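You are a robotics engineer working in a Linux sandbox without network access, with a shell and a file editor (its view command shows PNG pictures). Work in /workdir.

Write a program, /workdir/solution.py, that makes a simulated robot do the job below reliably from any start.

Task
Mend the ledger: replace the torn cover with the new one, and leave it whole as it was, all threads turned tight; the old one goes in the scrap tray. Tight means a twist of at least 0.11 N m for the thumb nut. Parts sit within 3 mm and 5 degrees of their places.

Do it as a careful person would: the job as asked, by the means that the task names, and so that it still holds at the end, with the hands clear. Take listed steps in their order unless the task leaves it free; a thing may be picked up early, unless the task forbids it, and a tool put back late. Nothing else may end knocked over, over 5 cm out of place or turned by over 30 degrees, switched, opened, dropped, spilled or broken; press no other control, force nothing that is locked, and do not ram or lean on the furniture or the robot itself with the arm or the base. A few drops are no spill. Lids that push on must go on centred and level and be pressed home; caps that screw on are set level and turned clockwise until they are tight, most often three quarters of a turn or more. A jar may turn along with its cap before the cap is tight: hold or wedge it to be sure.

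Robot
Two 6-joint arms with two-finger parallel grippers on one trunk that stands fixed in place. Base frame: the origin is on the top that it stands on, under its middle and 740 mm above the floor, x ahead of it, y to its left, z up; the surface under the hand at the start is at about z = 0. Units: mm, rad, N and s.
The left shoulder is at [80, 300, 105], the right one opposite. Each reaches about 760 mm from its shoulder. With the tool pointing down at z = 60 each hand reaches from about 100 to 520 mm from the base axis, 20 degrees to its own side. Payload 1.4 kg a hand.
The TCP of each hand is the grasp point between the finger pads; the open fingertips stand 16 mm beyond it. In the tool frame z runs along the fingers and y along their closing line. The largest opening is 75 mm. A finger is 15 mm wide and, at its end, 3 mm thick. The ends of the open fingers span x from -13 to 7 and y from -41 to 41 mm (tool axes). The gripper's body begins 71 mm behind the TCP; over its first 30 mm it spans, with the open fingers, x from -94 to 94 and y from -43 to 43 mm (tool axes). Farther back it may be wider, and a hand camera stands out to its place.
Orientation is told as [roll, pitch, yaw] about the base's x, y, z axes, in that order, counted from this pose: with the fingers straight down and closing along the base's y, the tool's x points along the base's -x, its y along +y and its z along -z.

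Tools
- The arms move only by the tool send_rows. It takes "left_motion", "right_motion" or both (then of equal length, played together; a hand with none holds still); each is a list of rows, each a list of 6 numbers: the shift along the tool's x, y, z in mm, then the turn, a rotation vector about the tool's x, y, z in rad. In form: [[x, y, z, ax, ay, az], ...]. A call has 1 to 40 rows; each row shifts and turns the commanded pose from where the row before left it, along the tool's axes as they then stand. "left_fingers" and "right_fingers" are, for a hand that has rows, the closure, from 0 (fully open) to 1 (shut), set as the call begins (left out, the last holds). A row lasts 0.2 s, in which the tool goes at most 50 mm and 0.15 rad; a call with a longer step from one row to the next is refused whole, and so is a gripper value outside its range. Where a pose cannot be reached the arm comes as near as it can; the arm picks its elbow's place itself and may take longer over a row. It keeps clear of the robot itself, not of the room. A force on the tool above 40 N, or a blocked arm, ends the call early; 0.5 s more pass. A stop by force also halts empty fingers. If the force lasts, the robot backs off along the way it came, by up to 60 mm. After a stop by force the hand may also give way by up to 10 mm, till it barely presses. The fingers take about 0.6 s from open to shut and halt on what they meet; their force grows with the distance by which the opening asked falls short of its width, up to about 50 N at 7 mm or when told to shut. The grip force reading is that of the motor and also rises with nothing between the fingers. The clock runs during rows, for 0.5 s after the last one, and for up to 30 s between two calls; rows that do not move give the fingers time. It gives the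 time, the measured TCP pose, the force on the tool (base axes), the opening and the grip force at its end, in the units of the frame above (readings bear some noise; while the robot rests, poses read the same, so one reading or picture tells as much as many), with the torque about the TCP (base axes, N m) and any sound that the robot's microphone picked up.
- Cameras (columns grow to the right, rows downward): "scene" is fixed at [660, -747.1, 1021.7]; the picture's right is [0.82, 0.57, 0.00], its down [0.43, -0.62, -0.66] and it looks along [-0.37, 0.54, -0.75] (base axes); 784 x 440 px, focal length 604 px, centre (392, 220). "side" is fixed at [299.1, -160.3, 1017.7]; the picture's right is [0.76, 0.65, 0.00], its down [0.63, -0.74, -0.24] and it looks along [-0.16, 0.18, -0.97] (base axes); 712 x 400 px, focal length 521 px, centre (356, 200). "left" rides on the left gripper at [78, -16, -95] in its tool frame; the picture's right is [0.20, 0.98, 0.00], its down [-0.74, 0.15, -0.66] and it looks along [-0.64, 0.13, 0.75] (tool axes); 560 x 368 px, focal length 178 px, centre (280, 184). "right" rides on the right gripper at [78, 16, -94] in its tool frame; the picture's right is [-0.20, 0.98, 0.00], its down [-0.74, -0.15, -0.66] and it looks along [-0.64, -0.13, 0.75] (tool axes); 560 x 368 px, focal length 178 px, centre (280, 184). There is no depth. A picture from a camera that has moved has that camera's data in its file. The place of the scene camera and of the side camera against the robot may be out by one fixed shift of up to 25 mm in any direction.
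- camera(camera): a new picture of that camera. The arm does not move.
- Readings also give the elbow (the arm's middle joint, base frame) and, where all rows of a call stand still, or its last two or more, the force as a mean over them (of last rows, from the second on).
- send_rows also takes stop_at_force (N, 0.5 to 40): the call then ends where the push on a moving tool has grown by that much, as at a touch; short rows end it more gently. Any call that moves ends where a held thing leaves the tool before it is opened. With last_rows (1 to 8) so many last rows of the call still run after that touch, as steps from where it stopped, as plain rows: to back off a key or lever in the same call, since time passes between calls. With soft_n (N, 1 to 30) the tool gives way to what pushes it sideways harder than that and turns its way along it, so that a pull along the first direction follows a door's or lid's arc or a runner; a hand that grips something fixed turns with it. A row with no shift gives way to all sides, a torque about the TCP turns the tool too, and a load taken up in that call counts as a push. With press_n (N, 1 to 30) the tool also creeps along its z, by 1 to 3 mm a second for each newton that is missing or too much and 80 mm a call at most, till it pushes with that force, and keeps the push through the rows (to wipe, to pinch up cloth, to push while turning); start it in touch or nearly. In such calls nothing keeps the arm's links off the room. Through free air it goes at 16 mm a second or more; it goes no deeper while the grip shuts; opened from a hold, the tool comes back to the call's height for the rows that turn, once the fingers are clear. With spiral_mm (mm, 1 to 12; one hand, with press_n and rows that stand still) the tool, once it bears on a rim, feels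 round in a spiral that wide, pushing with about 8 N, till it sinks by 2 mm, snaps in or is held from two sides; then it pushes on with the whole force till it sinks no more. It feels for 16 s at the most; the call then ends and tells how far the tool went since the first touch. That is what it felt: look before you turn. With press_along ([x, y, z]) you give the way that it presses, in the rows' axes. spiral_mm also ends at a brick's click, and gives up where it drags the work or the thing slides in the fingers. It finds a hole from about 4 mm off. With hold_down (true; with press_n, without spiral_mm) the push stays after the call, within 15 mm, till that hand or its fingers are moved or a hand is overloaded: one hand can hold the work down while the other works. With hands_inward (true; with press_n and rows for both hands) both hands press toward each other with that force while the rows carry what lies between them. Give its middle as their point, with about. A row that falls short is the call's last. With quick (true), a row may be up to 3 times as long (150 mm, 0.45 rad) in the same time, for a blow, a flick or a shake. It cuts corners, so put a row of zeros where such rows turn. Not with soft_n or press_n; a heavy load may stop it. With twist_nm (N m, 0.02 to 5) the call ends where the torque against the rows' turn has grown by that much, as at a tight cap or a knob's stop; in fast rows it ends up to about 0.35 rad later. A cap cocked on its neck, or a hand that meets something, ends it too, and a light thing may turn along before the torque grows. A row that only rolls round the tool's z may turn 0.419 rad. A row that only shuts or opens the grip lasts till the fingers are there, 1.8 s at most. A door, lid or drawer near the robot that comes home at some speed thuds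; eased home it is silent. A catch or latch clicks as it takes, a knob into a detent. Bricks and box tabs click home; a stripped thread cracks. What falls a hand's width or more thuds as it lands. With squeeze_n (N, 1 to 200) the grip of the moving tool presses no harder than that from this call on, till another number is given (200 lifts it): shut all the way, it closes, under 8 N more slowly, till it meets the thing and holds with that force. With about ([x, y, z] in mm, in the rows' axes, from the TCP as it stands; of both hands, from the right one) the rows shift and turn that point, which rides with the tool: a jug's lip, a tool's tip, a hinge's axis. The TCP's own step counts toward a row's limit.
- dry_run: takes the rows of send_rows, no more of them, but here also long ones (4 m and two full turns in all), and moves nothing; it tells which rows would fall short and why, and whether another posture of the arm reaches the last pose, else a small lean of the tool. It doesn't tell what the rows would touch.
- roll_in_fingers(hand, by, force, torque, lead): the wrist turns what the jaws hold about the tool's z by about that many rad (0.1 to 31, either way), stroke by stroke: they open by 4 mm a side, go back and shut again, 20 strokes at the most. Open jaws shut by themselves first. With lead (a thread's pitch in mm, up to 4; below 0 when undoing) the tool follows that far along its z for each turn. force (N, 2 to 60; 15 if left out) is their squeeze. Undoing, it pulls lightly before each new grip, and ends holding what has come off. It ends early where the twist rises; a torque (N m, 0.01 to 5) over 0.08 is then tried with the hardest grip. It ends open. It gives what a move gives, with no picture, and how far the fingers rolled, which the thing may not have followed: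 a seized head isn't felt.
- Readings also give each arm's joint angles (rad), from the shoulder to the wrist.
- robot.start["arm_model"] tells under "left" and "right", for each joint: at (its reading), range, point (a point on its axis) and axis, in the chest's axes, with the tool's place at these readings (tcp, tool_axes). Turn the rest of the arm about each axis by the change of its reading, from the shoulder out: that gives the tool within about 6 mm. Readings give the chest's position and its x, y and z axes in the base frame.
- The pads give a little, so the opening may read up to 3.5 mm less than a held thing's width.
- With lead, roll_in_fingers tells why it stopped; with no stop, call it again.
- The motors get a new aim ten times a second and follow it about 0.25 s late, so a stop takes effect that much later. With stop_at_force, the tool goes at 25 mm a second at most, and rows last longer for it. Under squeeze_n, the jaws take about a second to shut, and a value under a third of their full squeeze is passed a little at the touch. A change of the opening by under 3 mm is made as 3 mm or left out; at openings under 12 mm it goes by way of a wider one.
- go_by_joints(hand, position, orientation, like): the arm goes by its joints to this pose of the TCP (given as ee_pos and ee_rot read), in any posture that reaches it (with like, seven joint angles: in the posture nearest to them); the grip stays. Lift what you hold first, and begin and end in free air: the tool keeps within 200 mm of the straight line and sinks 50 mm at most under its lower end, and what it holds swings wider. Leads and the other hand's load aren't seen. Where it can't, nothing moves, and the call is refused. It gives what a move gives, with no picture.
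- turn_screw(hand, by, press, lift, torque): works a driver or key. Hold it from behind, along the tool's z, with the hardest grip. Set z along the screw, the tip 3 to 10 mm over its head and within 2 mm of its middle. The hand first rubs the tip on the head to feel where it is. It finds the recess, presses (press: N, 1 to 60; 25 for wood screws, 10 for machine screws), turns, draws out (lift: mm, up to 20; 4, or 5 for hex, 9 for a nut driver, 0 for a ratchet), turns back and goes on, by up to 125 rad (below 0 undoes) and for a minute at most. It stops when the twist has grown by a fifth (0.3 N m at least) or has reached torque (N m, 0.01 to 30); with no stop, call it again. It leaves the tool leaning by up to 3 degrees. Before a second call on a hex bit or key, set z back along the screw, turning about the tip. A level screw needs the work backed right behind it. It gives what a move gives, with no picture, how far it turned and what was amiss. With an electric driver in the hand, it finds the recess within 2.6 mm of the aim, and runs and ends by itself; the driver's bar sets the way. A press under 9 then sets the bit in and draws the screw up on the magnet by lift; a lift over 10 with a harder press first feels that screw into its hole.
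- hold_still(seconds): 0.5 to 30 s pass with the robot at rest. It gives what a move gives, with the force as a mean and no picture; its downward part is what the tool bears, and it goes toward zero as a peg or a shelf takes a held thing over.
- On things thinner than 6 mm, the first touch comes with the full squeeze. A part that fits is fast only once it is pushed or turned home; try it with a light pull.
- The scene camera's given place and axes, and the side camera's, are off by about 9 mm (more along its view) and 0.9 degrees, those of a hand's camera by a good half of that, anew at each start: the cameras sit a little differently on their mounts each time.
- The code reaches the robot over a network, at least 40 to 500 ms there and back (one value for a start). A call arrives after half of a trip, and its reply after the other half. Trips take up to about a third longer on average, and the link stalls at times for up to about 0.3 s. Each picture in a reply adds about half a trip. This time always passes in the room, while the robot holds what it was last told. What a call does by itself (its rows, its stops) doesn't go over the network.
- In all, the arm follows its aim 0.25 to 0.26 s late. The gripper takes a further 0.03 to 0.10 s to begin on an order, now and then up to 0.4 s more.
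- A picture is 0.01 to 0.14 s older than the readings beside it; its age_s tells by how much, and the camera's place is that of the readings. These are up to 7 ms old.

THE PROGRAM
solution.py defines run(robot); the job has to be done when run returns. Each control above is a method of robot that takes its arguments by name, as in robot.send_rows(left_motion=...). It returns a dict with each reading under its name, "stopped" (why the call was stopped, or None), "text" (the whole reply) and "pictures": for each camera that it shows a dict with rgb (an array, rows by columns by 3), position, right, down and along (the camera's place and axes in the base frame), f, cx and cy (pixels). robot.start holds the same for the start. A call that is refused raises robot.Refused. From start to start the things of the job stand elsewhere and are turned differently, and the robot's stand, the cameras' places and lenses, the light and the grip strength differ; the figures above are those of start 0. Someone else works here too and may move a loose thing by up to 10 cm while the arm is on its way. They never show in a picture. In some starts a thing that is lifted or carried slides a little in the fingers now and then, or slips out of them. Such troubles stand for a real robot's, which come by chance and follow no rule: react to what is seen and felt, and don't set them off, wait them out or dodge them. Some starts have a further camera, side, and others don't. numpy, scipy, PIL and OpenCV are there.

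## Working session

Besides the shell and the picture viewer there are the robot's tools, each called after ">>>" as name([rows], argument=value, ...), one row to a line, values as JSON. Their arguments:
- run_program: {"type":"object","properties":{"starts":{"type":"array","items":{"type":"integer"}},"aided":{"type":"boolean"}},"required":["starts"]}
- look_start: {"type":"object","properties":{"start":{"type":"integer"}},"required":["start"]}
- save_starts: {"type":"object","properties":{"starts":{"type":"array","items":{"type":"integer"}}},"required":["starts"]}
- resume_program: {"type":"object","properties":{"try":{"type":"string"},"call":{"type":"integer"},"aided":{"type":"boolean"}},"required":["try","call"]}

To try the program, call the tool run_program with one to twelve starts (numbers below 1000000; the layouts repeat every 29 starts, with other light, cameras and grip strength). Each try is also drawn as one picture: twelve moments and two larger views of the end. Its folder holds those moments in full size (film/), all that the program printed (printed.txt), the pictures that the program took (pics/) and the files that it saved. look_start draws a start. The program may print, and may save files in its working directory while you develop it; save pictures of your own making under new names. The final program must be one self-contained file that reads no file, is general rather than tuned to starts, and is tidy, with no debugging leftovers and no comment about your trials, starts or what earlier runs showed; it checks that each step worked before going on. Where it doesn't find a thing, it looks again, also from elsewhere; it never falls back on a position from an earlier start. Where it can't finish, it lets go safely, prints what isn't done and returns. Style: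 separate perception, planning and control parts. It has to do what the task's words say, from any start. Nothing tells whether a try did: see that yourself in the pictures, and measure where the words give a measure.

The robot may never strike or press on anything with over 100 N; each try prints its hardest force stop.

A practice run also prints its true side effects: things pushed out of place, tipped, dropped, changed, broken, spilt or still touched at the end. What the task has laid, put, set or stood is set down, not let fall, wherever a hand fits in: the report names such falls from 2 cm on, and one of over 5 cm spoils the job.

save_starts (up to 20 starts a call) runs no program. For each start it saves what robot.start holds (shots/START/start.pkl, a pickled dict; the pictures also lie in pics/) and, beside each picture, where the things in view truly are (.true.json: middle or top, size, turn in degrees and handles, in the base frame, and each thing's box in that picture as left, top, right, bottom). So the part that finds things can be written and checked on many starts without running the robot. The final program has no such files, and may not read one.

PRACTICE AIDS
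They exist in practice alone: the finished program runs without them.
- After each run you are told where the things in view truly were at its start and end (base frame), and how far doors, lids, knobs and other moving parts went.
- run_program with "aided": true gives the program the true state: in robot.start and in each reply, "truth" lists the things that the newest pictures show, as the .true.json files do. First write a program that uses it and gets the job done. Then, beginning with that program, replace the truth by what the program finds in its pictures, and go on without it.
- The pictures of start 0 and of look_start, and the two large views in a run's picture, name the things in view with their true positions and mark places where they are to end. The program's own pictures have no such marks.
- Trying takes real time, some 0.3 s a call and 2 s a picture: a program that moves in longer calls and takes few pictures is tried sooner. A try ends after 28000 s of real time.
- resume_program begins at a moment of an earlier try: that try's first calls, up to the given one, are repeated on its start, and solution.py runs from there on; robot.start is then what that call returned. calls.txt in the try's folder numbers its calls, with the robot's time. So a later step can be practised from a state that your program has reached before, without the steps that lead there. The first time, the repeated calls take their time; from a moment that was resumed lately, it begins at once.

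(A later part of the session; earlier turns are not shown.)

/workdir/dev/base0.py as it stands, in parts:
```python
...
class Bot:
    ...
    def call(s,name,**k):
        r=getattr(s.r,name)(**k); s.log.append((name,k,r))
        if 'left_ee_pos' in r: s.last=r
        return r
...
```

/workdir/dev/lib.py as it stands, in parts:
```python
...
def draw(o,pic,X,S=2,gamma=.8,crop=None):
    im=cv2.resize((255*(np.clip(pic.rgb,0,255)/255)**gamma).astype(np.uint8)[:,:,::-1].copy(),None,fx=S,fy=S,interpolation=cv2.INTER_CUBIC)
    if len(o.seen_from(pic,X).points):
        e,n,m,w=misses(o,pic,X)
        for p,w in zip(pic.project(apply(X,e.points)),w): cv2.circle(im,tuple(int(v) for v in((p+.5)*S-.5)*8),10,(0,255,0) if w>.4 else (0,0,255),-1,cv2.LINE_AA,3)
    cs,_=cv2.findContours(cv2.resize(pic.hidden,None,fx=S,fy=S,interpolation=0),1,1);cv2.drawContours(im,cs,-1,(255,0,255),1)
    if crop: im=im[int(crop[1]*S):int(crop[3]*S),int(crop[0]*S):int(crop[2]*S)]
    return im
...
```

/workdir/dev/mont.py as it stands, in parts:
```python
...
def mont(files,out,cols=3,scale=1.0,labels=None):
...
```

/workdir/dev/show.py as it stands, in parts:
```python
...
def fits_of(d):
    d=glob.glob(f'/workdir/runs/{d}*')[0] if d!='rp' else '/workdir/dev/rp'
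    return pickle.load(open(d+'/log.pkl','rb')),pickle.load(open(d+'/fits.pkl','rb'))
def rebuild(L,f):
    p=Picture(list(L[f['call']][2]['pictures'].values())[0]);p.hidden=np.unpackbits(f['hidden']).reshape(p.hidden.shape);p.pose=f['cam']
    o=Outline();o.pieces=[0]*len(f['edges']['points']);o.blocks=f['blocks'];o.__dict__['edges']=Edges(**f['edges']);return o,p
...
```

```bash
cd /workdir; cat src/j_task.py
```

```text
# =====================================================================================
# The job
# =====================================================================================

class Hands:
    """The two arms with their cameras: going somewhere, finding a thing, carrying it."""

    def __init__(self, robot):
        self.robot = robot
        chains = {side: Chain(robot.start, side) for side in ("left", "right")}
        self.calibration = Calibration(robot.start, chains)
        self.world = World(self.calibration)
        self.arms = {side: Arm(robot, side, self.world) for side in chains}
        self.reaches = [arm.reach for arm in self.arms.values()]
        self.is_surveyed = False
        self.practised = set()

    def survey(self):
        """Maps the table, finds the big things, and learns from them where the hands truly are."""
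        world, views = self.world, []
        for side in self.arms:
            fingers = fit_outline(fingers_outline(side), Picture(self.robot.start["pictures"][side]),
                                  inverse(self.calibration.mount(side)), (4.5, 2.7, 4.5) + (0.005,) * 3)
            if fingers.share > 0.6:
                self.calibration.add(side, None, fingers)
        for arm in self.arms.values():
            for pose in survey_poses(arm.reach):
                self.travel(arm, pose)
                views.append(arm.view())
                for cover in (world.torn, world.new):
                    world.sight(views[-1], cover)
            self.park(arm)
        for view in views:
            world.note_table(view)
            if view.side == "left" or world.tray.pose is None:
                world.sight(view, world.tray)
        for thing in (world.torn, world.new, world.tray):
            if thing.pose is None:
                self.find(thing)
        self.is_surveyed = True

    def use(self, side):
        """The arm of this side, once the other one is out of its way."""
        for arm in self.arms.values():
            if arm.side != side:
                self.park(arm)
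        return self.arms[side]

    def park(self, arm):
        if not arm.is_parked:
            self.travel(arm, arm.reach.around(0.25, 230, 162))
            arm.is_parked = True

    def rise(self, arm, z=HOVER):
        angles = highest_over(arm.reach, arm.pose, z) if arm.pose[2, 3] < z - 6 else None
        if angles is not None:
            arm.glide([self.calibration.tool(arm.side, angles)], stride=10)

    def travel(self, arm, goal, opening=None):
        self.rise(arm)
        if arm.was_stopped and arm.pose[2, 3] > 65:
            arm.reset_command()
        terrain = self.world.terrain() if self.is_surveyed else None
        poses = route(arm.reach, arm.angles, goal, terrain, max(arm.opening, opening or 0))
        if poses is None:
            raise Trouble(f"the {arm.side} hand has no clear way to {goal[:3, 3].round()}")
        arm.trim = np.zeros(6)
        arm.glide(poses, stride=35, opening=opening)

    def look(self, arm, thing):
        view = arm.view()
        is_seen = self.world.sight(view, thing)
        self.world.note_table(view)
        return is_seen

    def inspect(self, thing, point, sides=None, views=1):
        """Goes to look at a place till the thing has been seen so many times."""
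        seen = 0
        nearest = min(self.reaches, key=lambda reach: np.linalg.norm(reach.chain.foot - point))
        for side in sides or [nearest.side]:
            arm = self.use(side)
            for tries, pose in enumerate(viewing_poses(arm.reach, point)):
                try:
                    self.travel(arm, pose)
                except Trouble:
                    continue
                seen += self.look(arm, thing)
                if seen >= views or tries - seen >= 1:
                    break
        return seen > 0

    def find(self, thing):
        """Looks where the thing was, then where the fixed cameras show its colour, then everywhere."""
        if thing.pose is not None and self.inspect(thing, thing.pose[:3, 3]):
            return
        for arm in self.arms.values():
            self.park(arm)
        for camera in self.robot.start["pictures"].keys() & {"scene", "side"}:
            picture = Picture(self.robot.camera(camera=camera)["pictures"][camera])
            for place in rough_places(picture, thing, thing.level, count=3):
                if self.inspect(thing, place[:3, 3]):
                    return
        for side in self.arms:
            arm = self.use(side)
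            for pose in survey_poses(arm.reach):
                self.travel(arm, pose)
                if self.look(arm, thing):
                    self.inspect(thing, thing.pose[:3, 3])
                    return
        raise Trouble(f"the {thing.name} is nowhere to be seen")

    def practise(self, side, cover):
        """Before an arm first touches anything, it looks at a cover from several sides."""
        if side not in self.practised:
            if not self.inspect(cover, apply(cover.pose, (30, 0, 0)), [side], views=5):
                self.find(cover)
            self.practised.add(side)

    def close_in(self, arm, thing, grip_for, opening):
        """Brings the open fingers round a thing, looking on the way whether it is still there."""
        def check(leeway):
            aim = grip_for()
            if not self.look(arm, thing) or distance(aim, grip_for()) > leeway:
                raise Trouble(f"the {thing.name} is not where it was")
            return distance(aim, grip_for())

        self.travel(arm, shift(z=max(24, HOVER - grip_for()[2, 3])) @ grip_for(), opening)
        if arm.pose[2, 3] > grip_for()[2, 3] + 34:
            arm.glide([shift(z=26) @ grip_for()], stride=12)
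        if check(25) > 3:
            arm.glide([shift(z=22) @ grip_for()], stride=10)
        arm.glide([shift(z=7) @ grip_for()], stride=6)
        check(4)
        arm.settle(shift(z=3.5) @ grip_for(), 1.0, 4)
        arm.follow([grip_for()], stride=2, rest=1)
        if arm.pose[2, 3] > grip_for()[2, 3] + 2:
            arm.feel(shift(z=-2) @ grip_for(), 4)

    def pick(self, arm, thing, grip_for, opening, squeeze):
        self.close_in(arm, thing, grip_for, opening)
        if not arm.shut(squeeze):
            raise Trouble(f"the fingers did not close on the {thing.name}")
        if thing in self.world.nuts:
            thing.pose = flat_pose(*thing.pose[:3, 3], tool_yaw(arm.pose))
        hold = inverse(arm.pose) @ thing.pose
        if thing in self.world.nuts:
            hold[1, 3] = 0
        arm.take(thing, hold)

    def carry(self, arm, goal):
        """Lifts the held thing and takes it low over the table to above the goal."""
        start, terrain = arm.pose @ arm.hold, self.world.terrain()
        start = flattened(start, start[2, 3])
        for is_lifted in (False, True):
            poses = carry_path(arm.reach, arm.held, arm.hold, start, goal, terrain)
            if poses is None:
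                raise Trouble(f"there is no way to carry the {arm.held.name}")
            if is_lifted:
                arm.settle(poses[0], 2.5, 2)
                arm.glide(poses, stride=20)
            else:
                arm.trim = np.zeros(6)
                arm.glide([shift(z=3) @ poses[0]], stride=4)
            view = arm.check_hold()
        return view

    def set_down(self, arm, goal, opening):
        """Lowers the held thing till it bears on what is at the goal's height, and leaves it there."""
        tool = goal @ inverse(arm.hold)
        if arm.pose[2, 3] > tool[2, 3] + 16 and arm.feel(shift(z=8) @ tool, 9, stride=5):
            raise Trouble(f"something is in the way of the {arm.held.name}")
        arm.settle(shift(z=6) @ tool, 2.0, 3)
        for _ in range(2):
            arm.feel(shift(z=-5) @ tool, 4)
            if arm.pose[2, 3] < tool[2, 3] + 2:
                break
        thing = arm.let_go()
        thing.level = goal[2, 3]
        thing.pose = flattened(thing.pose, thing.level)
        arm.open(opening)
        self.rise(arm)
        if not self.look(arm, thing):
            thing.astray = True
            raise Trouble(f"the {thing.name} does not lie as it was put")

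    def put_aside(self, arm, taker=None):
        """Sets the held thing down on bare table; a nut goes where the taker's hand can get it."""
        world, thing, start = self.world, arm.held, arm.pose @ arm.hold
        if thing in world.nuts:
            goal = nut_rest(arm.reach, (taker or arm).reach, thing, arm.hold, start, world.terrain(),
                            world.new.pose[:2, 3])
        else:
            goal = cover_rest(arm.reach, thing, arm.hold, start, world.terrain())
        if goal is None:
            raise Trouble(f"there is no room for the {thing.name}")
        self.carry(arm, goal)
        self.set_down(arm, goal, 42)

    def clear_hands(self):
        """Leaves both hands empty, open and lifted; what one holds is first set down."""
        for arm in self.arms.values():
            if arm.held is not None:
                try:
                    self.put_aside(arm)
                except Trouble as trouble:
                    print(trouble)
            if arm.held is not None:
                arm.feel(shift(z=-(arm.pose @ arm.hold)[2, 3] - 4) @ arm.pose, 6)
                arm.let_go(astray=True)
            if not arm.is_parked:
                arm.open(max(42, arm.opening))
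                self.rise(arm)
        for thing in self.world.placed():
            if thing.astray:
                self.world.note_fall(thing)


class Job(Hands):
    """Mending the ledger. Each step starts from what is known now, so it can be tried again."""

    WIGGLE = ((0, 0, 0), (0, 5, 0), (0, -5, 0), (0, 0, 0), (4, 0, 0), (-4, 0, 0), (0, 0, 0),
              (0, 0, 0.03), (0, 0, -0.03), (0, 0, 0))

    def __init__(self, robot):
        super().__init__(robot)
        self.tight, self.crossed = set(), set()     # posts
        self.is_checked = False

    def turner_at(self, post):
        sweep = plan_sweep(self.reaches, self.world.cover, post, self.world.terrain())
        if sweep is None:
            raise Trouble("no hand has room to turn the nut")
        if sweep.side not in self.practised:
            self.practise(sweep.side, self.world.cover)
            return self.turner_at(post)
        return NutTurner(self.use(sweep.side), post, sweep)

    def reach_round_nut(self, post):
        """Puts the open fingers round the nut on this post."""
        turner = self.turner_at(post)
        self.close_in(turner.arm, self.world.cover, lambda: turner.grip(turner.sweep.view), turner.OPENING)
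        turner.arm.trim = np.zeros(6)
        if turner.look() is None and not turner.arm.shut(turner.SQUEEZE):
            nut = self.world.nuts[post]
            nut.pose, nut.astray = shift(*self.world.post_place(post)), True
            self.world.note_nut(post, None)
            raise Trouble("the nut is not on its post")
        return turner

    def take_nut_off(self, post):
        turner = self.reach_round_nut(post)
        turner.undo()
        self.crossed.discard(post)
        self.put_aside(turner.arm)

    def pick_nut(self, nut, arms):
        """Picks a loose nut up with the first of these arms that can; gives that arm."""
        for arm in arms:
            for grip in nut_grips(arm.reach, nut.pose[:3, 3], self.world.terrain(nut))[:1]:
                self.practise(arm.side, self.world.new)
                self.pick(self.use(arm.side), nut,
                          lambda: down_pose(nut.pose[:3, 3] + (0, 0, NUT_GRIP), tool_yaw(grip)), 42, 30)
                return arm
        raise Trouble("no hand can take the thumb nut")

    def fetch_fallen_nut(self, post):
        """Takes a nut that has fallen to a good place on the table, unless it is back on its post."""
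        world, nut = self.world, self.world.nuts[post]
        if np.linalg.norm(nut.pose[:2, 3] - world.post_place(post)[:2]) < 6:
            nut.pose, nut.astray = None, False
            world.note_nut(post, NUT_FREE)
        else:
            self.put_aside(self.pick_nut(nut, self.arms.values()))

    def bring_cover(self, cover, goals):
        """Picks the cover up with a hand that can take it to one of the goals; gives that arm and move.

        If need be, the other hand first sets it down within this one's reach.
        """
        for _ in range(5):
            move = plan_cover_move(self.reaches, cover, goals, self.world.terrain(cover))
            if move is None:
                raise Trouble(f"no hand can bring the {cover.name} to its place")
            if move.side not in self.practised:
                self.practise(move.side, cover)
                continue
            arm = self.use(move.side)
            self.pick(arm, cover, lambda: cover.pose @ move.grip, 46, 45)
            dress_cover(cover)
            if move.is_last:
                return arm, move
            self.carry(arm, move.goal)
            self.set_down(arm, move.goal, 40)
        raise Trouble(f"the {cover.name} gets no nearer to its place")

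    def confirm(self, view, thing, loaded=False):
        """Finds the thing anew in a view from a laden hand; it has to be close to where it was."""
        before = thing.pose
        if not self.world.sight(view, thing, loaded) or distance(before, thing.pose) > 20:
            raise Trouble(f"the {thing.name} is not where it was")

    def scrap_torn_cover(self):
        world = self.world

        def goals():
            return [world.tray.pose @ flat_pose(0, 0, TRAY_FLOOR, turn) @ shift(x=-4) for turn in (0, np.pi)]

        self.find(world.tray)
        arm, move = self.bring_cover(world.torn, goals())
        self.confirm(self.carry(arm, peek_pose(move.goal, move.grip)), world.tray, loaded=True)
        goal = min(goals(), key=lambda goal: abs(wrap(yaw_of(goal) - yaw_of(move.goal))))
        arm.glide([flattened(goal, TRAY_HEIGHT + CLEARANCE) @ inverse(arm.hold)], stride=12)
        self.set_down(arm, goal, 36)
        if not world.is_scrapped():
            raise Trouble("the torn cover does not lie in the tray")

    def fit_new_cover(self):
        world, cover = self.world, self.world.new
        self.find(world.ledger)
        arm, move = self.bring_cover(cover, [flattened(world.ledger.pose, PAGES_HEIGHT)])
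        for _ in range(3):
            self.confirm(self.carry(arm, peek_pose(move.goal, move.grip)), world.ledger, loaded=True)
            if self.seat_cover(arm):
                break
        else:
            raise Trouble("the new cover does not go onto the posts")
        arm.let_go().pose = flattened(world.ledger.pose, PAGES_HEIGHT)
        world.note_on_ledger(cover)
        arm.open(40)
        self.rise(arm)
        if not (self.look(arm, cover) or self.inspect(cover, cover.pose[:3, 3], [arm.side])):
            dress_cover(cover)
            cover.astray = True
            raise Trouble("the new cover does not lie flat on the pages")

    def seat_cover(self, arm):
        """Lowers the held cover over the posts, wiggling it past their ledges; tells whether it is home."""
        def tool_at(z, x=0.0, y=0.0, turn=0.0):
            return (flattened(self.world.ledger.pose, z) @ flat_pose(BAR_MIDDLE + x, y, 0, turn)
                    @ shift(-BAR_MIDDLE) @ inverse(hold))

        hold = arm.hold
        arm.glide([tool_at(POST_HEIGHT + 10), tool_at(POST_HEIGHT + 6)], stride=8)
        arm.check_hold()
        hold = arm.hold
        arm.settle(tool_at(POST_HEIGHT + 3), 0.5, 8)
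        arm.follow([tool_at(NUT_SEAT - 1)], stride=1.5, rest=1)
        for count in range(9):
            holes = apply(arm.pose @ arm.hold, POSTS)[:, 2]
            if holes.max() < PAGES_HEIGHT + 2.5:
                arm.follow([tool_at(PAGES_HEIGHT - 8)], stride=2, rest=1)
                return True
            if count >= 3 and holes.max() > POST_HEIGHT - 3:
                break
            arm.follow([tool_at(holes.mean() - 7, *step) for step in self.WIGGLE], stride=2.5, rest=1)
            arm.check_hold()
        return False

    def put_nut_on(self, post):
        world, turner = self.world, self.turner_at(post)
        arm, sweep = turner.arm, turner.sweep
        picker = self.pick_nut(world.nuts[post], sorted(self.arms.values(), key=lambda other: other is not arm))
        if picker is not arm:
            return self.put_aside(picker, taker=arm)
        for _ in range(3):
            view = self.carry(arm, flat_pose(*world.post_place(post)[:2], POST_HEIGHT + 16, sweep.view))
            self.confirm(view, world.new)
            if turner.start_thread():
                return self.tighten_nut(post, turner)
        raise Trouble("the nut does not take on its thread")

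    def tighten_nut(self, post, turner=None):
        turner = turner or self.reach_round_nut(post)
        is_seated = turner.tighten()
        (self.tight if is_seated else self.crossed).add(post)
        self.rise(turner.arm)
        if not is_seated:
            raise Trouble("the nut has jammed above its seat")

    def check_work(self):
        for thing in (self.world.tray, self.world.torn, self.world.new):
            self.find(thing)
        self.is_checked = self.world.is_scrapped()

    def next_step(self):
        """The step that is due, its arguments and the things that it relies on; None at the end."""
        world = self.world
        if not self.is_surveyed:
            return self.survey, (), []
        for post, nut in enumerate(world.nuts):
            if nut.astray:
                return self.fetch_fallen_nut, (post,), [nut]
        for post, height in enumerate(world.nut_heights):
            if height is not None and (world.torn.on_ledger or post in self.crossed):
                return self.take_nut_off, (post,), [world.cover]
        if not world.is_scrapped():
            return self.scrap_torn_cover, (), [world.torn]
        if not world.new.on_ledger:
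            return self.fit_new_cover, (), [world.new]
        for post, height in enumerate(world.nut_heights):
            if height is None:
                return self.put_nut_on, (post,), [world.new, world.nuts[post]]
            if post not in self.tight:
                return self.tighten_nut, (post,), [world.new]
        return None if self.is_checked else (self.check_work, (), [])

    def left_undone(self):
        world = self.world
        parts = (("the torn cover is not in the scrap tray", world.is_scrapped()),
                 ("the new cover is not on the ledger", world.new.on_ledger),
                 ("the thumb nuts are not both tight on the new cover", len(self.tight) == len(POSTS)))
        return [part for part, is_done in parts if not is_done]

    def mend(self):
        """Does step after step. After a trouble it clears the hands and finds the things anew."""
        failures, is_in_doubt = Counter(), False
        while max(failures.values(), default=0) < 7:
            name = "clear_hands"
            try:
                if is_in_doubt:
                    self.clear_hands()
                if self.next_step() is None:
                    break
                step, arguments, things = self.next_step()
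                name = step.__name__, arguments
                for thing in things if is_in_doubt else []:
                    self.find(thing)
                is_in_doubt = False
                step(*arguments)
            except Trouble as trouble:
                print(trouble)
                failures[name] += 1
                is_in_doubt = True

    def finish(self):
        try:
            self.clear_hands()
            for arm in self.arms.values():
                self.park(arm)
        except Trouble as trouble:
            print(trouble)
        undone = self.left_undone()
        print("Not done: " + "; ".join(undone) if undone else "The ledger is mended.")


def run(robot):
    job = Job(robot)
    try:
        job.mend()
    finally:
        job.finish()
```

```bash
cd /workdir; cat dev/debug.py; cat dev/show.py; cat dev/replay.py; cat dev/lib.py | head -80; cat dev/ed.py
```

```text
# ---- development only ----
import functools,pickle,traceback,sys,time
class Logger:
    def __init__(s,robot): s.r=robot;s.start=robot.start;s.Refused=robot.Refused;s.log=[('start',{},robot.start)];s.truth=robot.start.get('truth');s.t=0
    def __getattr__(s,name):
        def f(**k):
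            r=getattr(s.r,name)(**k);s.log.append((name,k,r));s.truth=r.get('truth',s.truth);s.t=r.get('time',s.t);return r
        return f
OUT=[];LOG=[None]
def say(*a): OUT.append(f'{len(LOG[0].log)-1:3d} '+' '.join(str(x) for x in a))
def P(T): return 'None' if T is None else '(%.1f %.1f %.1f y%.1f t%.1f)'%(*T[:3,3],np.degrees(yaw_of(T) if T[2,2]>0 else tool_yaw(T)),np.degrees(tilt_of(T)))
def TW(e): return '[%.1f %.1f %.1f | %.1f %.1f %.1f]'%(*e[:3],*np.degrees(e[3:]))
def tru(name): return ' '.join('<%g %g %g y%g t%g>'%(*t['centre'][:2],t['foot_top_z'][0],t['yaw'],t['tilt']) for t in (LOG[0].truth or []) if name in t['name'])
def wrapm(cls,name,after,before=None):
    old=getattr(cls,name)
    @functools.wraps(old)
    def new(*a,**k):
        if before: before(*a,**k)
        r=old(*a,**k)
        if after: after(r,*a,**k)
        return r
    setattr(cls,name,new)
FITS=[]
ALL=[]
_fo=fit_outline
def fit_outline(o,p,g,sp,st=0):
    f=_fo(o,p,g,sp,st);FITS.append(f)
    ALL.append(dict(call=getattr(p,'call',-1),edges=dict(vars(o.edges)),blocks=o.blocks,guess=g,spread=sp,stage=st,pose=f.pose,matched=f.matched,share=f.share,hidden=np.packbits(p.hidden),cam=p.pose.copy()));return f
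wrapm(Arm,'view',lambda v,a:setattr(v,'call',len(LOG[0].log)-1))
wrapm(World,'sight',lambda r,w,v,t,loaded=False:say('sight',v.side[0],t.name,r,P(t.pose) if r else '',' '.join('%d/%.2f'%(f.matched,f.share) for f in FITS),tru(t.name) if r else ''),lambda *a,**k:FITS.clear())
wrapm(World,'sight_held',lambda r,w,v,t,h:say('held',t.name,None if r is None else TW(twist_of(inverse(h)@r)),tru(t.name)))
wrapm(World,'sight_nut_on_post',lambda r,w,v,p:say('nut on post',r and '%.1f'%r,'exp',w.nut_heights[p] and '%.1f'%w.nut_heights[p],tru('nut')))
def _send(r,a,c,**k):
    a.reply=LOG[0].log[-1][2]
    o={x:y for x,y in k.items() if x in('opening','stop_at_force','twist_nm','press_n','spiral_mm') and y is not None}
    e=twist_of(inverse(a.command)@a.read)
    if (o and not k.get('quick')) or r or VERBOSE or (k.get('rest')==3): say('  send',a.side[0],o,P(a.pose),'lag',TW(e),'F',a.force,'M',a.moment,'w',a.opening,'STOP '+str(a.reply['stopped'])[11:75] if r else '')
    x=[l for l in a.reply['text'].split('\n') if not l.startswith(('left','right','chest','time','stopped'))]
    if x: say('   text',' / '.join(x)[:300])
VERBOSE=False
wrapm(Arm,'send',_send)
wrapm(NutTurner,'comes_up',lambda r,t:say('comes_up',r,P(t.arm.pose),t.arm.force,tru('nut')))
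wrapm(NutTurner,'wind_up',lambda r,t:say('twist',r,[x[2]['left_moment'][2] for x in LOG[0].log[-14:] if 'left_moment' in x[2]],t.frictions and np.median(t.frictions),'h %.2f'%t.height,tru('nut'),tru('ledger')))
wrapm(Arm,'settle',lambda r,a,p,*x,**k:say('  settled',TW(a.miss(p))))
wrapm(Arm,'reset_command',None,lambda a:say('  reset',TW(twist_of(inverse(a.command)@a.read))))
for n in[n for n in vars(Job) if not n.startswith('_') and n not in('next_step','mend','turner_at','confirm','left_undone') and callable(getattr(Job,n))]+['find','close_in','carry','set_down','survey','put_aside','clear_hands']:
    wrapm(Job if n in vars(Job) else Hands,n,None,lambda s,*a,n=n,**k:say('==',n,'t=%.0f'%LOG[0].t,*[getattr(x,'name',getattr(x,'side',x)) for x in a if isinstance(x,(int,str,Thing,Arm))]))
_pcm=plan_cover_move
def plan_cover_move(*a):
    t=time.time();m=_pcm(*a);say('plan',m and (m.side,'%.0f'%np.degrees(tool_yaw(m.grip)),P(m.goal),m.is_last),'%.1fs'%(time.time()-t));return m
_run=run;_ti=Trouble.__init__
def _tinit(s,*a): _ti(s,*a);say('!! trouble',*a)
Trouble.__init__=_tinit
JOBS=[];wrapm(Hands,'__init__',lambda r,s,*a:JOBS.append(s))
import copy,glob,os
RESUME=None
SNAP={}
def THINGS(w): return [w.torn,w.new,w.ledger,w.tray]+w.nuts
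def snapshot(job):
    w=job.world
    return copy.deepcopy(dict(call=len(LOG[0].log)-1+OFFSET[0],cal={k:v for k,v in vars(job.calibration).items() if k!='chains'},table=w.table,heights=w.nut_heights,
        things=[{k:getattr(t,k) for k in('level','pose','landmark','on_ledger','astray')} for t in THINGS(w)],
        arms={h:{k:v for k,v in vars(a).items() if k not in('robot','calibration','chain','reach','held','reply','world')} for h,a in job.arms.items()},
        job={k:v for k,v in vars(job).items() if isinstance(v,(bool,int,float,set,tuple))}))
def restore(job,S):
    w=job.world;vars(job.calibration).update(S['cal']);w.table=S['table'];vars(job).update(S['job']);w.nut_heights=S.get('heights',[None,None])
    for h,a in job.arms.items(): vars(a).update(S['arms'][h])
    for t,d in zip(THINGS(w),S['things']): vars(t).update(d)
    for c in(w.torn,w.new): dress_cover(c,w.nut_heights if c.on_ledger else None)
OFFSET=[0];_next=Job.next_step;K=[0];STOP=[None];HOOK=[None]
class Enough(BaseException): pass
def next_step(job):
    if RESUME and K[0]==0:
        S=pickle.load(open(glob.glob(f'/workdir/runs/{RESUME[0]}*/snap.pkl')[0],'rb'));S=[s for s in S.values() if s['call']==RESUME[1]][-1];restore(job,S);OFFSET[0]=S['call'];K[0]=1
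        if HOOK[0]: HOOK[0](job)
    call=len(LOG[0].log)-1+OFFSET[0];st=_next(job)
    if call not in SNAP:
        SNAP[call]=snapshot(job);say('STEP',st and st[0].__name__,'at call',call);pickle.dump(SNAP,open('snap.pkl','wb'))
    if STOP[0] and st and STOP[0](job,st): return None
    return st
Job.next_step=next_step
def run(robot):
    np.set_printoptions(suppress=True,precision=2,linewidth=200)
    robot=LOG[0]=Logger(robot);t0=time.time()
    if RESUME: OFFSET[0]=RESUME[1];robot.start=pickle.load(open(glob.glob(f'/workdir/runs/{RESUME[0]}*/log.pkl')[0],'rb'))[0][2];robot.log[0]=('start',{},robot.start)
    try: _run(robot)
    except Exception: OUT.append(''.join(l+'\n' for l in traceback.format_exc().split('\n') if 'File' in l and 'in new' not in l or l[:1] not in ' '));print(traceback.format_exc()[-200:])
    finally:
        open('trace.txt','w').write('\n'.join(OUT)+'\n')
        for n,k,r in robot.log:
            for p in r.get('pictures',{}).values(): p['rgb']=np.asarray(p['rgb'],np.uint8)
        pickle.dump(robot.log,open('log.pkl','wb'));pickle.dump(ALL,open('fits.pkl','wb'))
        if JOBS:
            w=JOBS[0].world;np.save('table.npy',w.table);print('calls',len(robot.log),'sim %.0f'%robot.t,'real %.0f'%(time.time()-t0),'troubles',sum('!!' in l for l in OUT))
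"""show.py DIR call[:k] ... draws the fits made on those calls (best, or k-th)."""
from lib import *
def fits_of(d):
    d=glob.glob(f'/workdir/runs/{d}*')[0] if d!='rp' else '/workdir/dev/rp'
    return pickle.load(open(d+'/log.pkl','rb')),pickle.load(open(d+'/fits.pkl','rb'))
def rebuild(L,f):
    p=Picture(list(L[f['call']][2]['pictures'].values())[0]);p.hidden=np.unpackbits(f['hidden']).reshape(p.hidden.shape);p.pose=f['cam']
    o=Outline();o.pieces=[0]*len(f['edges']['points']);o.blocks=f['blocks'];o.__dict__['edges']=Edges(**f['edges']);return o,p
if __name__=='__main__':
    L,F=fits_of(sys.argv[1]);ims=[];lab=[];zoom=float(os.environ.get('Z',1)) if (os:=__import__('os')) else 1
    for a in sys.argv[2:]:
        c,*k=a.split(':');fs=[f for f in F if f['call']==int(c)]
        if not fs: im=np.asarray(list(L[int(c)][2]['pictures'].values())[0]['rgb'])[:,:,::-1].copy();ims.append(im[:250] if im.shape[1]==560 else cv2.resize(im,(445,250)));lab.append(a);continue
        f=fs[int(k[0])] if k else max(fs,key=lambda f:f['matched']*f['share']);o,p=rebuild(L,f)
        crop=(0,0,560,250) if zoom==1 else (280-280/zoom,max(0,120-125/zoom),280+280/zoom,max(0,120-125/zoom)+250/zoom)
        ims.append(draw(o,p,f['pose'],zoom*1.0,.9,crop));lab.append(f"{a} {f['matched']}/{f['share']:.2f}")
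    mont(ims,'/workdir/view/m.png',3 if len(ims)>4 else 2,1,lab)
"""Runs the present sources against the replies of a logged run (only valid while the calls agree)."""
import sys,pickle,glob,os
run,upto=sys.argv[1],int(sys.argv[2]);L=pickle.load(open(glob.glob(f'/workdir/runs/{run}*/log.pkl')[0],'rb'))
os.makedirs('/workdir/dev/rp',exist_ok=True);os.chdir('/workdir/dev/rp')
class End(BaseException): pass
class R:
    start=L[0][2];Refused=KeyError;i=0
    def __getattr__(s,n):
        def f(**k):
            s.i+=1
            if s.i>upto or s.i>=len(L) or L[s.i][0]!=n: raise End()
            return L[s.i][2]
        return f
exec(compile(''.join(open(f).read() for f in sorted(glob.glob('/workdir/src/*.py'))+['/workdir/dev/debug.py']),'solution.py','exec'))
try: run(R())
except End: pass
import sys,pickle,glob,json,time
sys.path.insert(0,'/workdir/dev')
for f in sorted(glob.glob('/workdir/src/*.py')): exec(compile(open(f).read(),f,'exec'))
from mont import mont
np.set_printoptions(suppress=True,precision=2,linewidth=200)
def rp(reply,side):
    pose=np.eye(4);pose[:3,:3]=Rotation.from_euler('xyz',reply[side+'_ee_rot']).as_matrix();pose[:3,3]=reply[side+'_ee_pos'];return pose@POINT_DOWN
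def misses(o,pic,X):
    e=o.seen_from(pic,X);n,pl,s=edge_candidates(pic,e,X,3);m=pl-(pic.project(apply(X,e.points))*n).sum(1)[:,None]
    b=np.minimum(s,.3)*np.exp(-.5*(m/.7)**2);b/=b.sum(1,keepdims=True)+.03
    return e,n,(b*m).sum(1)/(b.sum(1)+1e-9),b.sum(1)
def draw(o,pic,X,S=2,gamma=.8,crop=None):
    im=cv2.resize((255*(np.clip(pic.rgb,0,255)/255)**gamma).astype(np.uint8)[:,:,::-1].copy(),None,fx=S,fy=S,interpolation=cv2.INTER_CUBIC)
    if len(o.seen_from(pic,X).points):
        e,n,m,w=misses(o,pic,X)
        for p,w in zip(pic.project(apply(X,e.points)),w): cv2.circle(im,tuple(int(v) for v in((p+.5)*S-.5)*8),10,(0,255,0) if w>.4 else (0,0,255),-1,cv2.LINE_AA,3)
    cs,_=cv2.findContours(cv2.resize(pic.hidden,None,fx=S,fy=S,interpolation=0),1,1);cv2.drawContours(im,cs,-1,(255,0,255),1)
    if crop: im=im[int(crop[1]*S):int(crop[3]*S),int(crop[0]*S):int(crop[2]*S)]
    return im
def true_pose(t): return flat_pose(t['centre'][0],t['centre'][1],t['foot_top_z'][0],np.radians(t['yaw']))
def load(run): return pickle.load(open(glob.glob(f'/workdir/runs/{run}*/log.pkl')[0],'rb'))
def angles_of(chain,r,h): return chain.solve(read_pose(r,h),np.array(r[h+'_joint angles'])[Chain.JOINTS])
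def start_cal(st):
    ch={h:Chain(st,h) for h in('left','right')};cal=Calibration(st,ch)
    for h in ch:
        f=fit_outline(fingers_outline(h),Picture(st['pictures'][h]),inverse(cal.mount(h)),[4.5,2.7,4.5]+[.005]*3);cal.add(h,None,f)
    return ch,cal
def hand_pic(cal,d,last,h):
    p=Picture(d);q=angles_of(cal.chains[h],last,h);p.pose=cal.tool(h,q)@cal.mount(h)
    for b in hand_bodies(last[h+'_gripper_width']): p.hide(apply(inverse(cal.mount(h)),b))
    return p,q
BACKLASH=np.radians([.12,.03,0.001,0.001,.045,.05])
def walk(L):
    """Yields (index, hand, picture data, last reading, angles less slack, reply) for hand pictures."""
    ch={h:Chain(L[0][2],h) for h in('left','right')};sl={h:np.zeros(6) for h in ch};q={}
    for i,(name,k,r) in enumerate(L):
        if 'left_ee_pos' in r:
            last=r
            for h in ch:
                n=angles_of(ch[h],r,h);sl[h]=np.clip(sl[h]+n-q.get(h,n),-BACKLASH,BACKLASH);q[h]=n
        if name=='camera' and k['camera'] in ch: h=k['camera'];yield i,h,r['pictures'][h],last,q[h]-sl[h],r
def hand_pic(cal,d,last,h,q):
    p=Picture(d);p.pose=cal.tool(h,q)@cal.mount(h)
    for b in hand_bodies(last[h+'_gripper_width']): p.hide(apply(inverse(cal.mount(h)),b))
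    return p
def sub(f,a,b,n=1):
    s=open(f).read();assert s.count(a)>=1,(f,a);open(f,'w').write(s.replace(a,b) if n==0 else s.replace(a,b,n))
def cut(f,a,b,new):
    """Replaces from the start of a up to the start of b (or the end if b is None)."""
    s=open(f).read();i=s.index(a);k=len(s) if b is None else s.index(b,i);open(f,'w').write(s[:i]+new+s[k:])
A,B,C,D,E,F,G,H,I,J=['/workdir/src/'+n+'.py' for n in 'a_geometry b_kinematics c_things d_edges e_search f_calibration g_world h_planning i_control j_task'.split()]
```

```bash
cd /workdir; for s in 0 1 2 3 5 6; do echo "== $s"; grep -n -m3 -B3 "scrap tray is not where" runs/019_start$s/trace.txt | cut -c1-200 | head -14; done; grep -c . runs/019_start*/trace.txt; grep -h "leant" runs/019_start*/trace.txt | head -20
```

```text
== 0
166-194   settled [-0.8 -0.0 -0.5 | -0.3 0.0 0.3]
167-196 held torn cover [0.1 0.2 0.2 | 0.0 -0.1 0.1] <280 262 41 y89 t1>
168-196 sight l scrap tray False  39/0.97 24/0.33 26/0.34 26/0.34 14/0.17 27/0.35 27/0.35 20/0.28 15/0.20 15/0.20 
169:196 !! trouble the scrap tray is not where it was
--
211-257   settled [-1.8 0.4 -0.6 | 0.1 -0.1 -0.8]
212-259 held torn cover [0.0 -0.0 -0.0 | 0.0 -0.0 0.0] <283 251 35 y90 t1>
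213-259 sight l scrap tray False  39/0.91 19/0.26 23/0.29 22/0.29 29/0.35 27/0.33 19/0.23 27/0.30 15/0.19 20/0.23 
214:259 !! trouble the scrap tray is not where it was
--
256-322   settled [1.4 -0.7 -0.6 | -0.3 -0.1 0.0]
257-324 held torn cover [-0.0 -0.1 -0.1 | 0.0 0.0 -0.0] <282 249 38 y90 t1>
258-324 sight l scrap tray False  41/0.93 27/0.38 29/0.36 25/0.35 29/0.41 28/0.34 22/0.29 23/0.33 20/0.25 23/0.30 
259:324 !! trouble the scrap tray is not where it was
== 1
140-159   settled [-0.2 -0.1 -0.8 | -0.2 -0.1 0.0]
141-161 held torn cover [0.1 0.2 0.3 | 0.2 -0.2 0.1] <287 201 39 y90 t1>
142-161 sight l scrap tray False  37/0.95 21/0.33 23/0.33 29/0.39 28/0.32 22/0.26 23/0.27 25/0.28 25/0.28 25/0.31 17/0.27 18/0.31 11/0.20 9/0.15 8/0.15 15/0.29 8/0.15 13/0.22 16/0.27 
143:161 !! trouble the scrap tray is not where it was
--
184-217   settled [1.6 1.1 0.9 | -0.1 0.6 -0.4]
185-219 held torn cover [0.0 -0.0 0.0 | -0.0 -0.0 0.0] <286 201 35 y90 t0>
186-219 sight l scrap tray False  34/0.92 25/0.37 25/0.36 22/0.35 25/0.31 21/0.32 21/0.31 24/0.28 20/0.24 22/0.32 12/0.20 16/0.29 18/0.33 12/0.24 11/0.21 11/0.22 9/0.16 9/0.20 21/0.33 
187:219 !! trouble the scrap tray is not where it was
--
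217-259   settled [1.8 0.7 0.4 | -0.4 0.5 0.1]
218-261 held torn cover [0.1 -0.0 0.0 | 0.0 -0.0 -0.0] <286 203 32 y90 t1>
219-261 sight l scrap tray False  36/0.90 26/0.38 22/0.34 23/0.33 20/0.26 19/0.27 24/0.32 23/0.26 20/0.25 28/0.36 
220:261 !! trouble the scrap tray is not where it was
== 2
146-164   settled [0.2 -0.2 -0.8 | 0.0 0.2 0.1]
147-166 held torn cover [0.1 0.2 0.2 | 0.3 -0.2 0.0] <285 350 40 y90 t1>
148-166 sight l scrap tray False  42/1.00 
149:166 !! trouble the scrap tray is not where it was
--
176-198   settled [1.5 -1.0 -0.7 | -0.2 0.2 -0.3]
177-200 held torn cover [-0.0 -0.0 -0.1 | -0.2 0.1 0.0] <276 350 37 y90 t0>
178-200 sight l scrap tray False  43/0.98 
179:200 !! trouble the scrap tray is not where it was
--
207-235   settled [0.9 -1.2 -0.6 | -0.2 -0.1 0.2]
208-237 held torn cover [0.0 0.0 -0.0 | -0.1 0.0 0.0] <275 349 38 y90 t0>
209-237 sight l scrap tray False  40/1.00 
210:237 !! trouble the scrap tray is not where it was
== 3
142-152   settled [0.4 -0.3 -0.3 | 0.2 -0.0 0.0]
143-154 held torn cover [0.0 0.1 0.1 | 0.1 -0.2 0.1] <235 200 38 y90 t1>
144-154 sight l scrap tray False  43/0.98 17/0.20 18/0.22 20/0.24 21/0.26 21/0.25 21/0.25 22/0.26 17/0.20 24/0.28 15/0.22 12/0.19 15/0.24 14/0.23 13/0.22 20/0.35 14/0.20 13/0.21 17/0.30 
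145:154 !! trouble the scrap tray is not where it was
--
169-174   settled [-0.2 -0.2 -0.3 | -0.1 0.2 -0.4]
170-176 held torn cover [-0.0 -0.0 -0.0 | -0.0 0.1 -0.0] <233 202 34 y90 t1>
171-176 sight l scrap tray False  43/0.98 27/0.28 22/0.26 15/0.18 19/0.24 22/0.28 15/0.19 20/0.25 19/0.25 22/0.28 
172:176 !! trouble the scrap tray is not where it was
--
244-256   settled [-0.4 0.5 -0.4 | -0.2 -0.4 0.1]
245-258 held torn cover [0.1 0.2 0.2 | 0.1 -0.1 -0.0] <237 202 38 y90 t1>
246-258 sight l scrap tray False  43/1.00 20/0.26 28/0.30 18/0.22 18/0.23 17/0.21 17/0.20 22/0.27 19/0.23 24/0.29 
247:258 !! trouble the scrap tray is not where it was
== 5
141-156   settled [0.2 0.0 -2.1 | -0.1 0.1 -0.0]
142-158 held torn cover [0.0 0.1 0.2 | 0.2 -0.2 0.0] <288 149 38 y90 t1>
143-158 sight l scrap tray False  43/1.00 17/0.24 37/0.37 18/0.24 17/0.24 17/0.24 16/0.23 21/0.30 18/0.25 17/0.25 25/0.36 18/0.28 25/0.41 19/0.33 15/0.26 19/0.34 18/0.29 12/0.20 17/0.29 
144:158 !! trouble the scrap tray is not where it was
--
177-200   settled [0.7 0.6 -0.5 | -0.1 0.6 -0.2]
178-202 held torn cover [0.0 0.0 0.1 | 0.1 -0.0 0.0] <285 150 35 y90 t0>
179-202 sight l scrap tray False  41/1.00 23/0.29 22/0.31 32/0.35 30/0.38 23/0.27 28/0.33 33/0.38 34/0.40 34/0.41 23/0.36 18/0.30 21/0.35 18/0.31 16/0.28 19/0.35 18/0.31 16/0.29 22/0.41 
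180:202 !! trouble the scrap tray is not where it was
--
309-419   settled [0.6 1.9 1.2 | -0.9 0.8 -0.4]
310-421 held torn cover [-0.0 -0.0 0.0 | 0.1 -0.0 -0.0] <287 152 34 y91 t1>
311-421 sight l scrap tray False  40/1.00 21/0.31 24/0.33 31/0.36 26/0.34 23/0.32 30/0.33 30/0.35 32/0.36 25/0.29 16/0.24 20/0.31 23/0.37 17/0.30 15/0.25 13/0.23 13/0.23 21/0.36 18/0.32 
312:421 !! trouble the scrap tray is not where it was
== 6
139-153   settled [1.2 1.0 1.1 | -1.0 0.7 0.1]
140-155 held torn cover [0.1 0.2 0.3 | 0.3 -0.3 0.0] <283 249 54 y90 t1>
141-155 sight l scrap tray False  43/1.00 33/0.45 30/0.47 32/0.42 31/0.41 37/0.47 28/0.37 23/0.34 32/0.38 29/0.38 22/0.32 24/0.35 24/0.36 23/0.32 27/0.39 24/0.36 19/0.30 16/0.29 22/0.38 
142:155 !! trouble the scrap tray is not where it was
--
166-175   settled [-0.0 1.0 -1.5 | 0.1 0.4 -0.3]
167-177 held torn cover [0.0 0.0 0.0 | 0.1 -0.1 -0.0] <284 250 38 y90 t0>
168-177 sight l scrap tray False  41/0.98 21/0.40 29/0.49 22/0.29 22/0.42 22/0.29 29/0.39 23/0.43 21/0.27 24/0.31 
169:177 !! trouble the scrap tray is not where it was
--
199-216   settled [2.1 -0.7 0.4 | -0.1 0.2 0.2]
200-218 held torn cover [-0.0 -0.0 0.0 | -0.0 0.0 -0.0] <285 250 37 y91 t1>
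201-218 sight l scrap tray False  40/1.00 26/0.46 29/0.48 29/0.36 32/0.51 24/0.30 32/0.43 20/0.38 26/0.33 28/0.35 
202:218 !! trouble the scrap tray is not where it was
runs/019_start0/trace.txt:424
runs/019_start1/trace.txt:383
runs/019_start2/trace.txt:342
runs/019_start3/trace.txt:314
runs/019_start5/trace.txt:375
runs/019_start6/trace.txt:371
233    text the right forearm leant on something, up to 17 N
300    text the right forearm leant on something, up to 18 N
520    text the right forearm leant on something, up to 6 N
```

```bash
cd /workdir/dev; python show.py 019_start0 196:0 259:0 && cp ../view/m.png ../view/m0.png; python show.py 019_start2 166:0 200:0 && python -c "
import cv2,numpy as np
a=cv2.imread('../view/m0.png');b=cv2.imread('../view/m.png');cv2.imwrite('../view/m.png',np.vstack([a,b]))"
```

```text
(no output)
```

View /workdir/view/m.png

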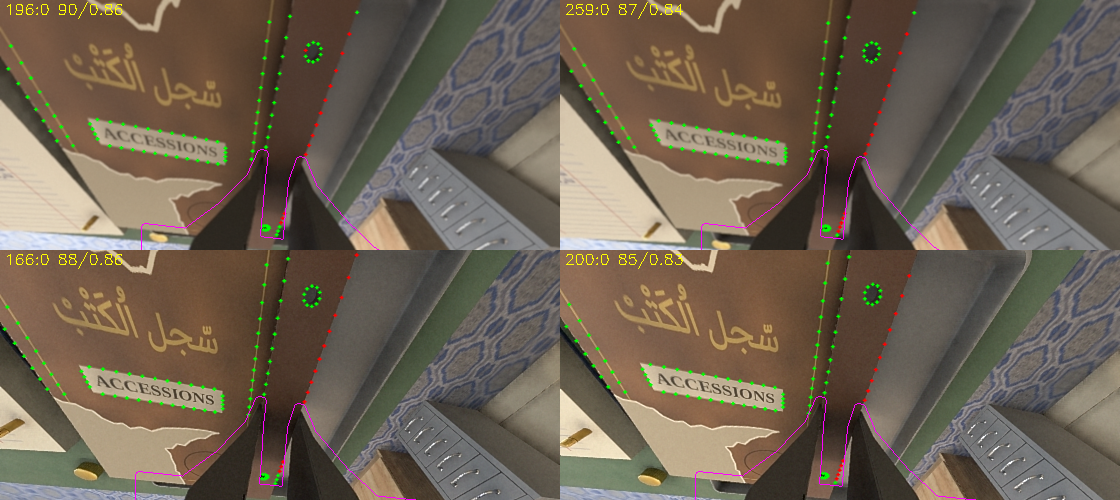

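```bash
cd /workdir; for s in 0 1 2 3 5 6; do echo "== $s"; awk '/scrap tray is not where/{exit} {print}' runs/019_start$s/trace.txt | grep -E "sight . scrap|sight . torn cover True" | cut -c1-110 | awk '/scrap/{print; next} {l=$0} END{print l}'; done
```

```text
== 0
 22 sight l scrap tray True (312.3 296.3 0.0 y90.5 t0.0) 95/0.84 95/0.84 95/0.84 95/0.84 95/0.84 95/0.84 95/0.
 22 sight l scrap tray False  57/0.77 57/0.77 57/0.77 57/0.77 57/0.77 57/0.77 57/0.77 57/0.77 57/0.77 57/0.77 
 22 sight l scrap tray False  24/0.80 17/0.55 17/0.55 17/0.55 25/0.83 17/0.55 25/0.83 24/0.80 24/0.80 24/0.80 
 22 sight l scrap tray False  49/0.67 43/0.59 37/0.50 39/0.53 37/0.50 37/0.50 43/0.59 38/0.52 43/0.59 43/0.59 
 22 sight l scrap tray True (312.5 298.7 0.0 y90.5 t0.0) 129/0.85 131/0.86 129/0.85 129/0.85 129/0.85 129/0.85
148 sight l scrap tray False  89/0.75 89/0.75 89/0.75 89/0.75 89/0.75 89/0.75 89/0.75 89/0.75 89/0.75 89/0.75 
150 sight l scrap tray False  73/0.61 73/0.61 73/0.61 73/0.61 73/0.61 73/0.61 73/0.61 73/0.61 73/0.61 73/0.61 
154 sight l scrap tray False  87/0.76 87/0.76 87/0.76 87/0.76 87/0.76 87/0.76 87/0.76 87/0.76 87/0.76 87/0.76 
156 sight l scrap tray False  66/0.58 67/0.59 67/0.59 66/0.58 55/0.48 62/0.53 62/0.53 55/0.48 62/0.53 62/0.53 
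158 sight l scrap tray False  15/0.60 63/0.41 60/0.39 56/0.37 56/0.45 58/0.38 52/0.37 58/0.47 55/0.41 52/0.39 
160 sight l scrap tray False  7/0.88 
163 sight r scrap tray False  0/0.00 
165 sight r scrap tray False  0/0.00 13/0.16 20/0.26 10/0.13 16/0.21 17/0.22 18/0.23 16/0.22 15/0.22 11/0.17 
169 sight l scrap tray False  85/0.71 86/0.71 86/0.71 85/0.71 86/0.71 86/0.71 85/0.71 86/0.71 86/0.71 85/0.71 
171 sight l scrap tray False  69/0.63 68/0.62 68/0.62 69/0.63 63/0.56 63/0.56 63/0.56 64/0.57 63/0.56 64/0.57 
173 sight l scrap tray False  10/0.91 69/0.45 63/0.41 66/0.43 68/0.44 69/0.45 69/0.45 68/0.44 67/0.44 60/0.39 
175 sight l scrap tray False  0/0.00 
177 sight l scrap tray False  18/0.82 
179 sight l scrap tray True (304.4 308.5 0.0 y89.5 t0.0) 41/0.98 <305 295 0 y90 t0>
196 sight l scrap tray False  39/0.97 24/0.33 26/0.34 26/0.34 14/0.17 27/0.35 27/0.35 20/0.28 15/0.20 15/0.20 
184 sight l torn cover True (355.7 67.8 27.0 y96.4 t0.0) 101/0.91 <346 64 27 y96 t0>
== 1
 22 sight l scrap tray True (287.2 245.2 0.0 y90.5 t0.0) 92/0.85 92/0.85 92/0.85 92/0.85 92/0.85 92/0.85 92/0.
 22 sight l scrap tray True (286.6 245.9 0.0 y90.3 t0.0) 108/0.89 <305 245 0 y90 t0>
 22 sight l scrap tray True (286.7 244.0 0.0 y90.7 t0.0) 61/0.85 61/0.85 61/0.85 61/0.85 61/0.85 61/0.85 61/0.
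 22 sight l scrap tray True (286.9 244.9 0.0 y90.5 t0.0) 52/0.85 52/0.85 52/0.85 52/0.85 52/0.85 52/0.85 52/0.
 22 sight l scrap tray True (287.4 246.5 0.0 y90.4 t0.0) 98/0.80 98/0.80 98/0.80 98/0.80 98/0.80 98/0.80 98/0.
144 sight l scrap tray True (289.0 246.4 0.0 y90.2 t0.0) 88/0.82 88/0.82 88/0.82 88/0.82 88/0.82 88/0.82 88/0.
161 sight l scrap tray False  37/0.95 21/0.33 23/0.33 29/0.39 28/0.32 22/0.26 23/0.27 25/0.28 25/0.28 25/0.31 
149 sight l torn cover True (198.8 -23.9 27.0 y77.7 t0.0) 88/0.92 <213 -25 27 y78 t0>
== 2
 22 sight l scrap tray False  78/0.80 78/0.80 78/0.80 45/0.45 47/0.47 78/0.80 48/0.49 77/0.78 76/0.77 44/0.43 
 22 sight l scrap tray True (295.8 383.8 0.0 y89.9 t0.0) 46/0.79 48/0.86 47/0.84 47/0.84 47/0.84 47/0.84 47/0.
 22 sight l scrap tray False  18/0.78 16/0.33 15/0.43 12/0.33 13/0.32 13/0.32 13/0.33 15/0.38 13/0.42 12/0.39 
 22 sight l scrap tray False  37/0.73 33/0.57 33/0.57 32/0.55 33/0.57 33/0.57 33/0.57 33/0.57 33/0.57 33/0.57 
 22 sight l scrap tray True (294.3 390.3 0.0 y89.6 t0.0) 88/0.81 88/0.81 88/0.81 88/0.81 88/0.81 88/0.81 88/0.
148 sight l scrap tray False  90/0.80 90/0.80 90/0.80 90/0.80 90/0.80 89/0.79 89/0.79 89/0.79 90/0.80 90/0.80 
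150 sight l scrap tray True (293.2 389.5 0.0 y89.5 t0.0) 96/0.82 96/0.82 96/0.82 96/0.82 44/0.38 95/0.81 96/0.
166 sight l scrap tray False  42/1.00 
155 sight l torn cover True (274.3 129.1 27.0 y95.0 t0.0) 119/0.94 <287 132 27 y95 t0>
== 3
 22 sight l scrap tray False  69/0.77 69/0.77 69/0.77 69/0.77 69/0.77 69/0.77 69/0.77 69/0.77 69/0.77 47/0.36 
 22 sight l scrap tray True (264.6 245.9 0.0 y89.3 t0.0) 97/0.94 97/0.94 97/0.94 97/0.94 97/0.94 97/0.94 97/0.
 22 sight l scrap tray False  31/0.66 33/0.70 33/0.70 31/0.66 33/0.70 33/0.70 33/0.70 36/0.78 36/0.78 31/0.66 
 22 sight l scrap tray False  71/0.76 71/0.76 71/0.76 71/0.76 71/0.76 71/0.76 71/0.76 71/0.76 71/0.76 71/0.76 
 22 sight l scrap tray True (261.9 247.5 0.0 y89.5 t0.0) 114/0.84 115/0.85 115/0.85 114/0.84 115/0.85 114/0.84
139 sight l scrap tray True (263.9 243.3 0.0 y89.6 t0.0) 101/0.86 <255 245 0 y90 t0>
154 sight l scrap tray False  43/0.98 17/0.20 18/0.22 20/0.24 21/0.26 21/0.25 21/0.25 22/0.26 17/0.20 24/0.28 
144 sight l torn cover True (295.5 -15.7 27.0 y84.9 t0.0) 118/0.86 <286 -15 27 y86 t0>
== 5
 22 sight l scrap tray True (295.0 193.7 0.0 y89.9 t0.0) 77/0.97 77/0.97 77/0.97 77/0.97 77/0.97 77/0.97 77/0.
 22 sight l scrap tray True (295.9 193.5 0.0 y89.9 t0.0) 115/0.88 <305 195 0 y90 t0>
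 22 sight l scrap tray True (296.0 193.7 0.0 y89.7 t0.0) 116/0.89 <305 195 0 y90 t0>
 22 sight l scrap tray True (290.9 192.2 0.0 y89.7 t0.0) 71/0.93 <305 195 0 y90 t0>
 22 sight l scrap tray True (295.3 194.2 0.0 y89.9 t0.0) 123/0.93 <305 195 0 y90 t0>
142 sight l scrap tray True (295.3 193.5 0.0 y90.0 t0.0) 96/0.83 96/0.83 96/0.83 96/0.83 96/0.83 96/0.83 96/0.
158 sight l scrap tray False  43/1.00 17/0.24 37/0.37 18/0.24 17/0.24 17/0.24 16/0.23 21/0.30 18/0.25 17/0.25 
147 sight l torn cover True (230.7 -81.7 27.0 y79.8 t0.0) 96/0.91 <241 -81 27 y80 t0>
== 6
 22 sight l scrap tray True (291.0 295.1 0.0 y90.1 t0.0) 100/0.87 100/0.87 100/0.87 100/0.87 100/0.87 100/0.87
 22 sight l scrap tray True (288.9 293.5 0.0 y89.3 t0.0) 80/0.90 <305 295 0 y90 t0>
 22 sight l scrap tray False  36/0.77 36/0.77 36/0.77 36/0.77 36/0.77 36/0.77 36/0.77 36/0.77 36/0.77 36/0.77 
 22 sight l scrap tray True (286.5 294.1 0.0 y89.7 t0.0) 55/0.81 55/0.81 55/0.81 55/0.81 55/0.81 55/0.81 55/0.
 22 sight l scrap tray True (290.1 295.8 0.0 y90.0 t0.0) 140/0.91 <305 295 0 y90 t0>
143 sight l scrap tray True (289.7 296.4 0.0 y90.0 t0.0) 98/0.86 98/0.86 98/0.86 98/0.86 98/0.86 98/0.86 98/0.
155 sight l scrap tray False  43/1.00 33/0.45 30/0.47 32/0.42 31/0.41 37/0.47 28/0.37 23/0.34 32/0.38 29/0.38 
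148 sight l torn cover True (210.7 70.0 27.0 y97.3 t0.0) 122/0.94 <225 69 27 y97 t0>
```

```bash
cd /workdir/dev; cat > show2.py <<'EOF'
"""show2.py RUN:call[:k] ... big overlays"""
from show import *
ims=[];lab=[]
for a in sys.argv[1:]:
    r,c,*k=a.split(':');L,F=fits_of(r);fs=[f for f in F if f['call']==int(c)]
    f=fs[int(k[0])] if k else max(fs,key=lambda f:f['matched']*f['share']);o,p=rebuild(L,f)
    ims.append(draw(o,p,f['pose'],1.6,.9,(40,0,520,260)));lab.append(f"{a} {f['matched']}/{f['share']:.2f}")
mont(ims,'/workdir/view/m.png',2,1,lab)
EOF
python show2.py 019_start0:148 019_start0:150 019_start0:156 019_start0:179 019_start2:148 019_start5:142
```

```text
(no output)
```

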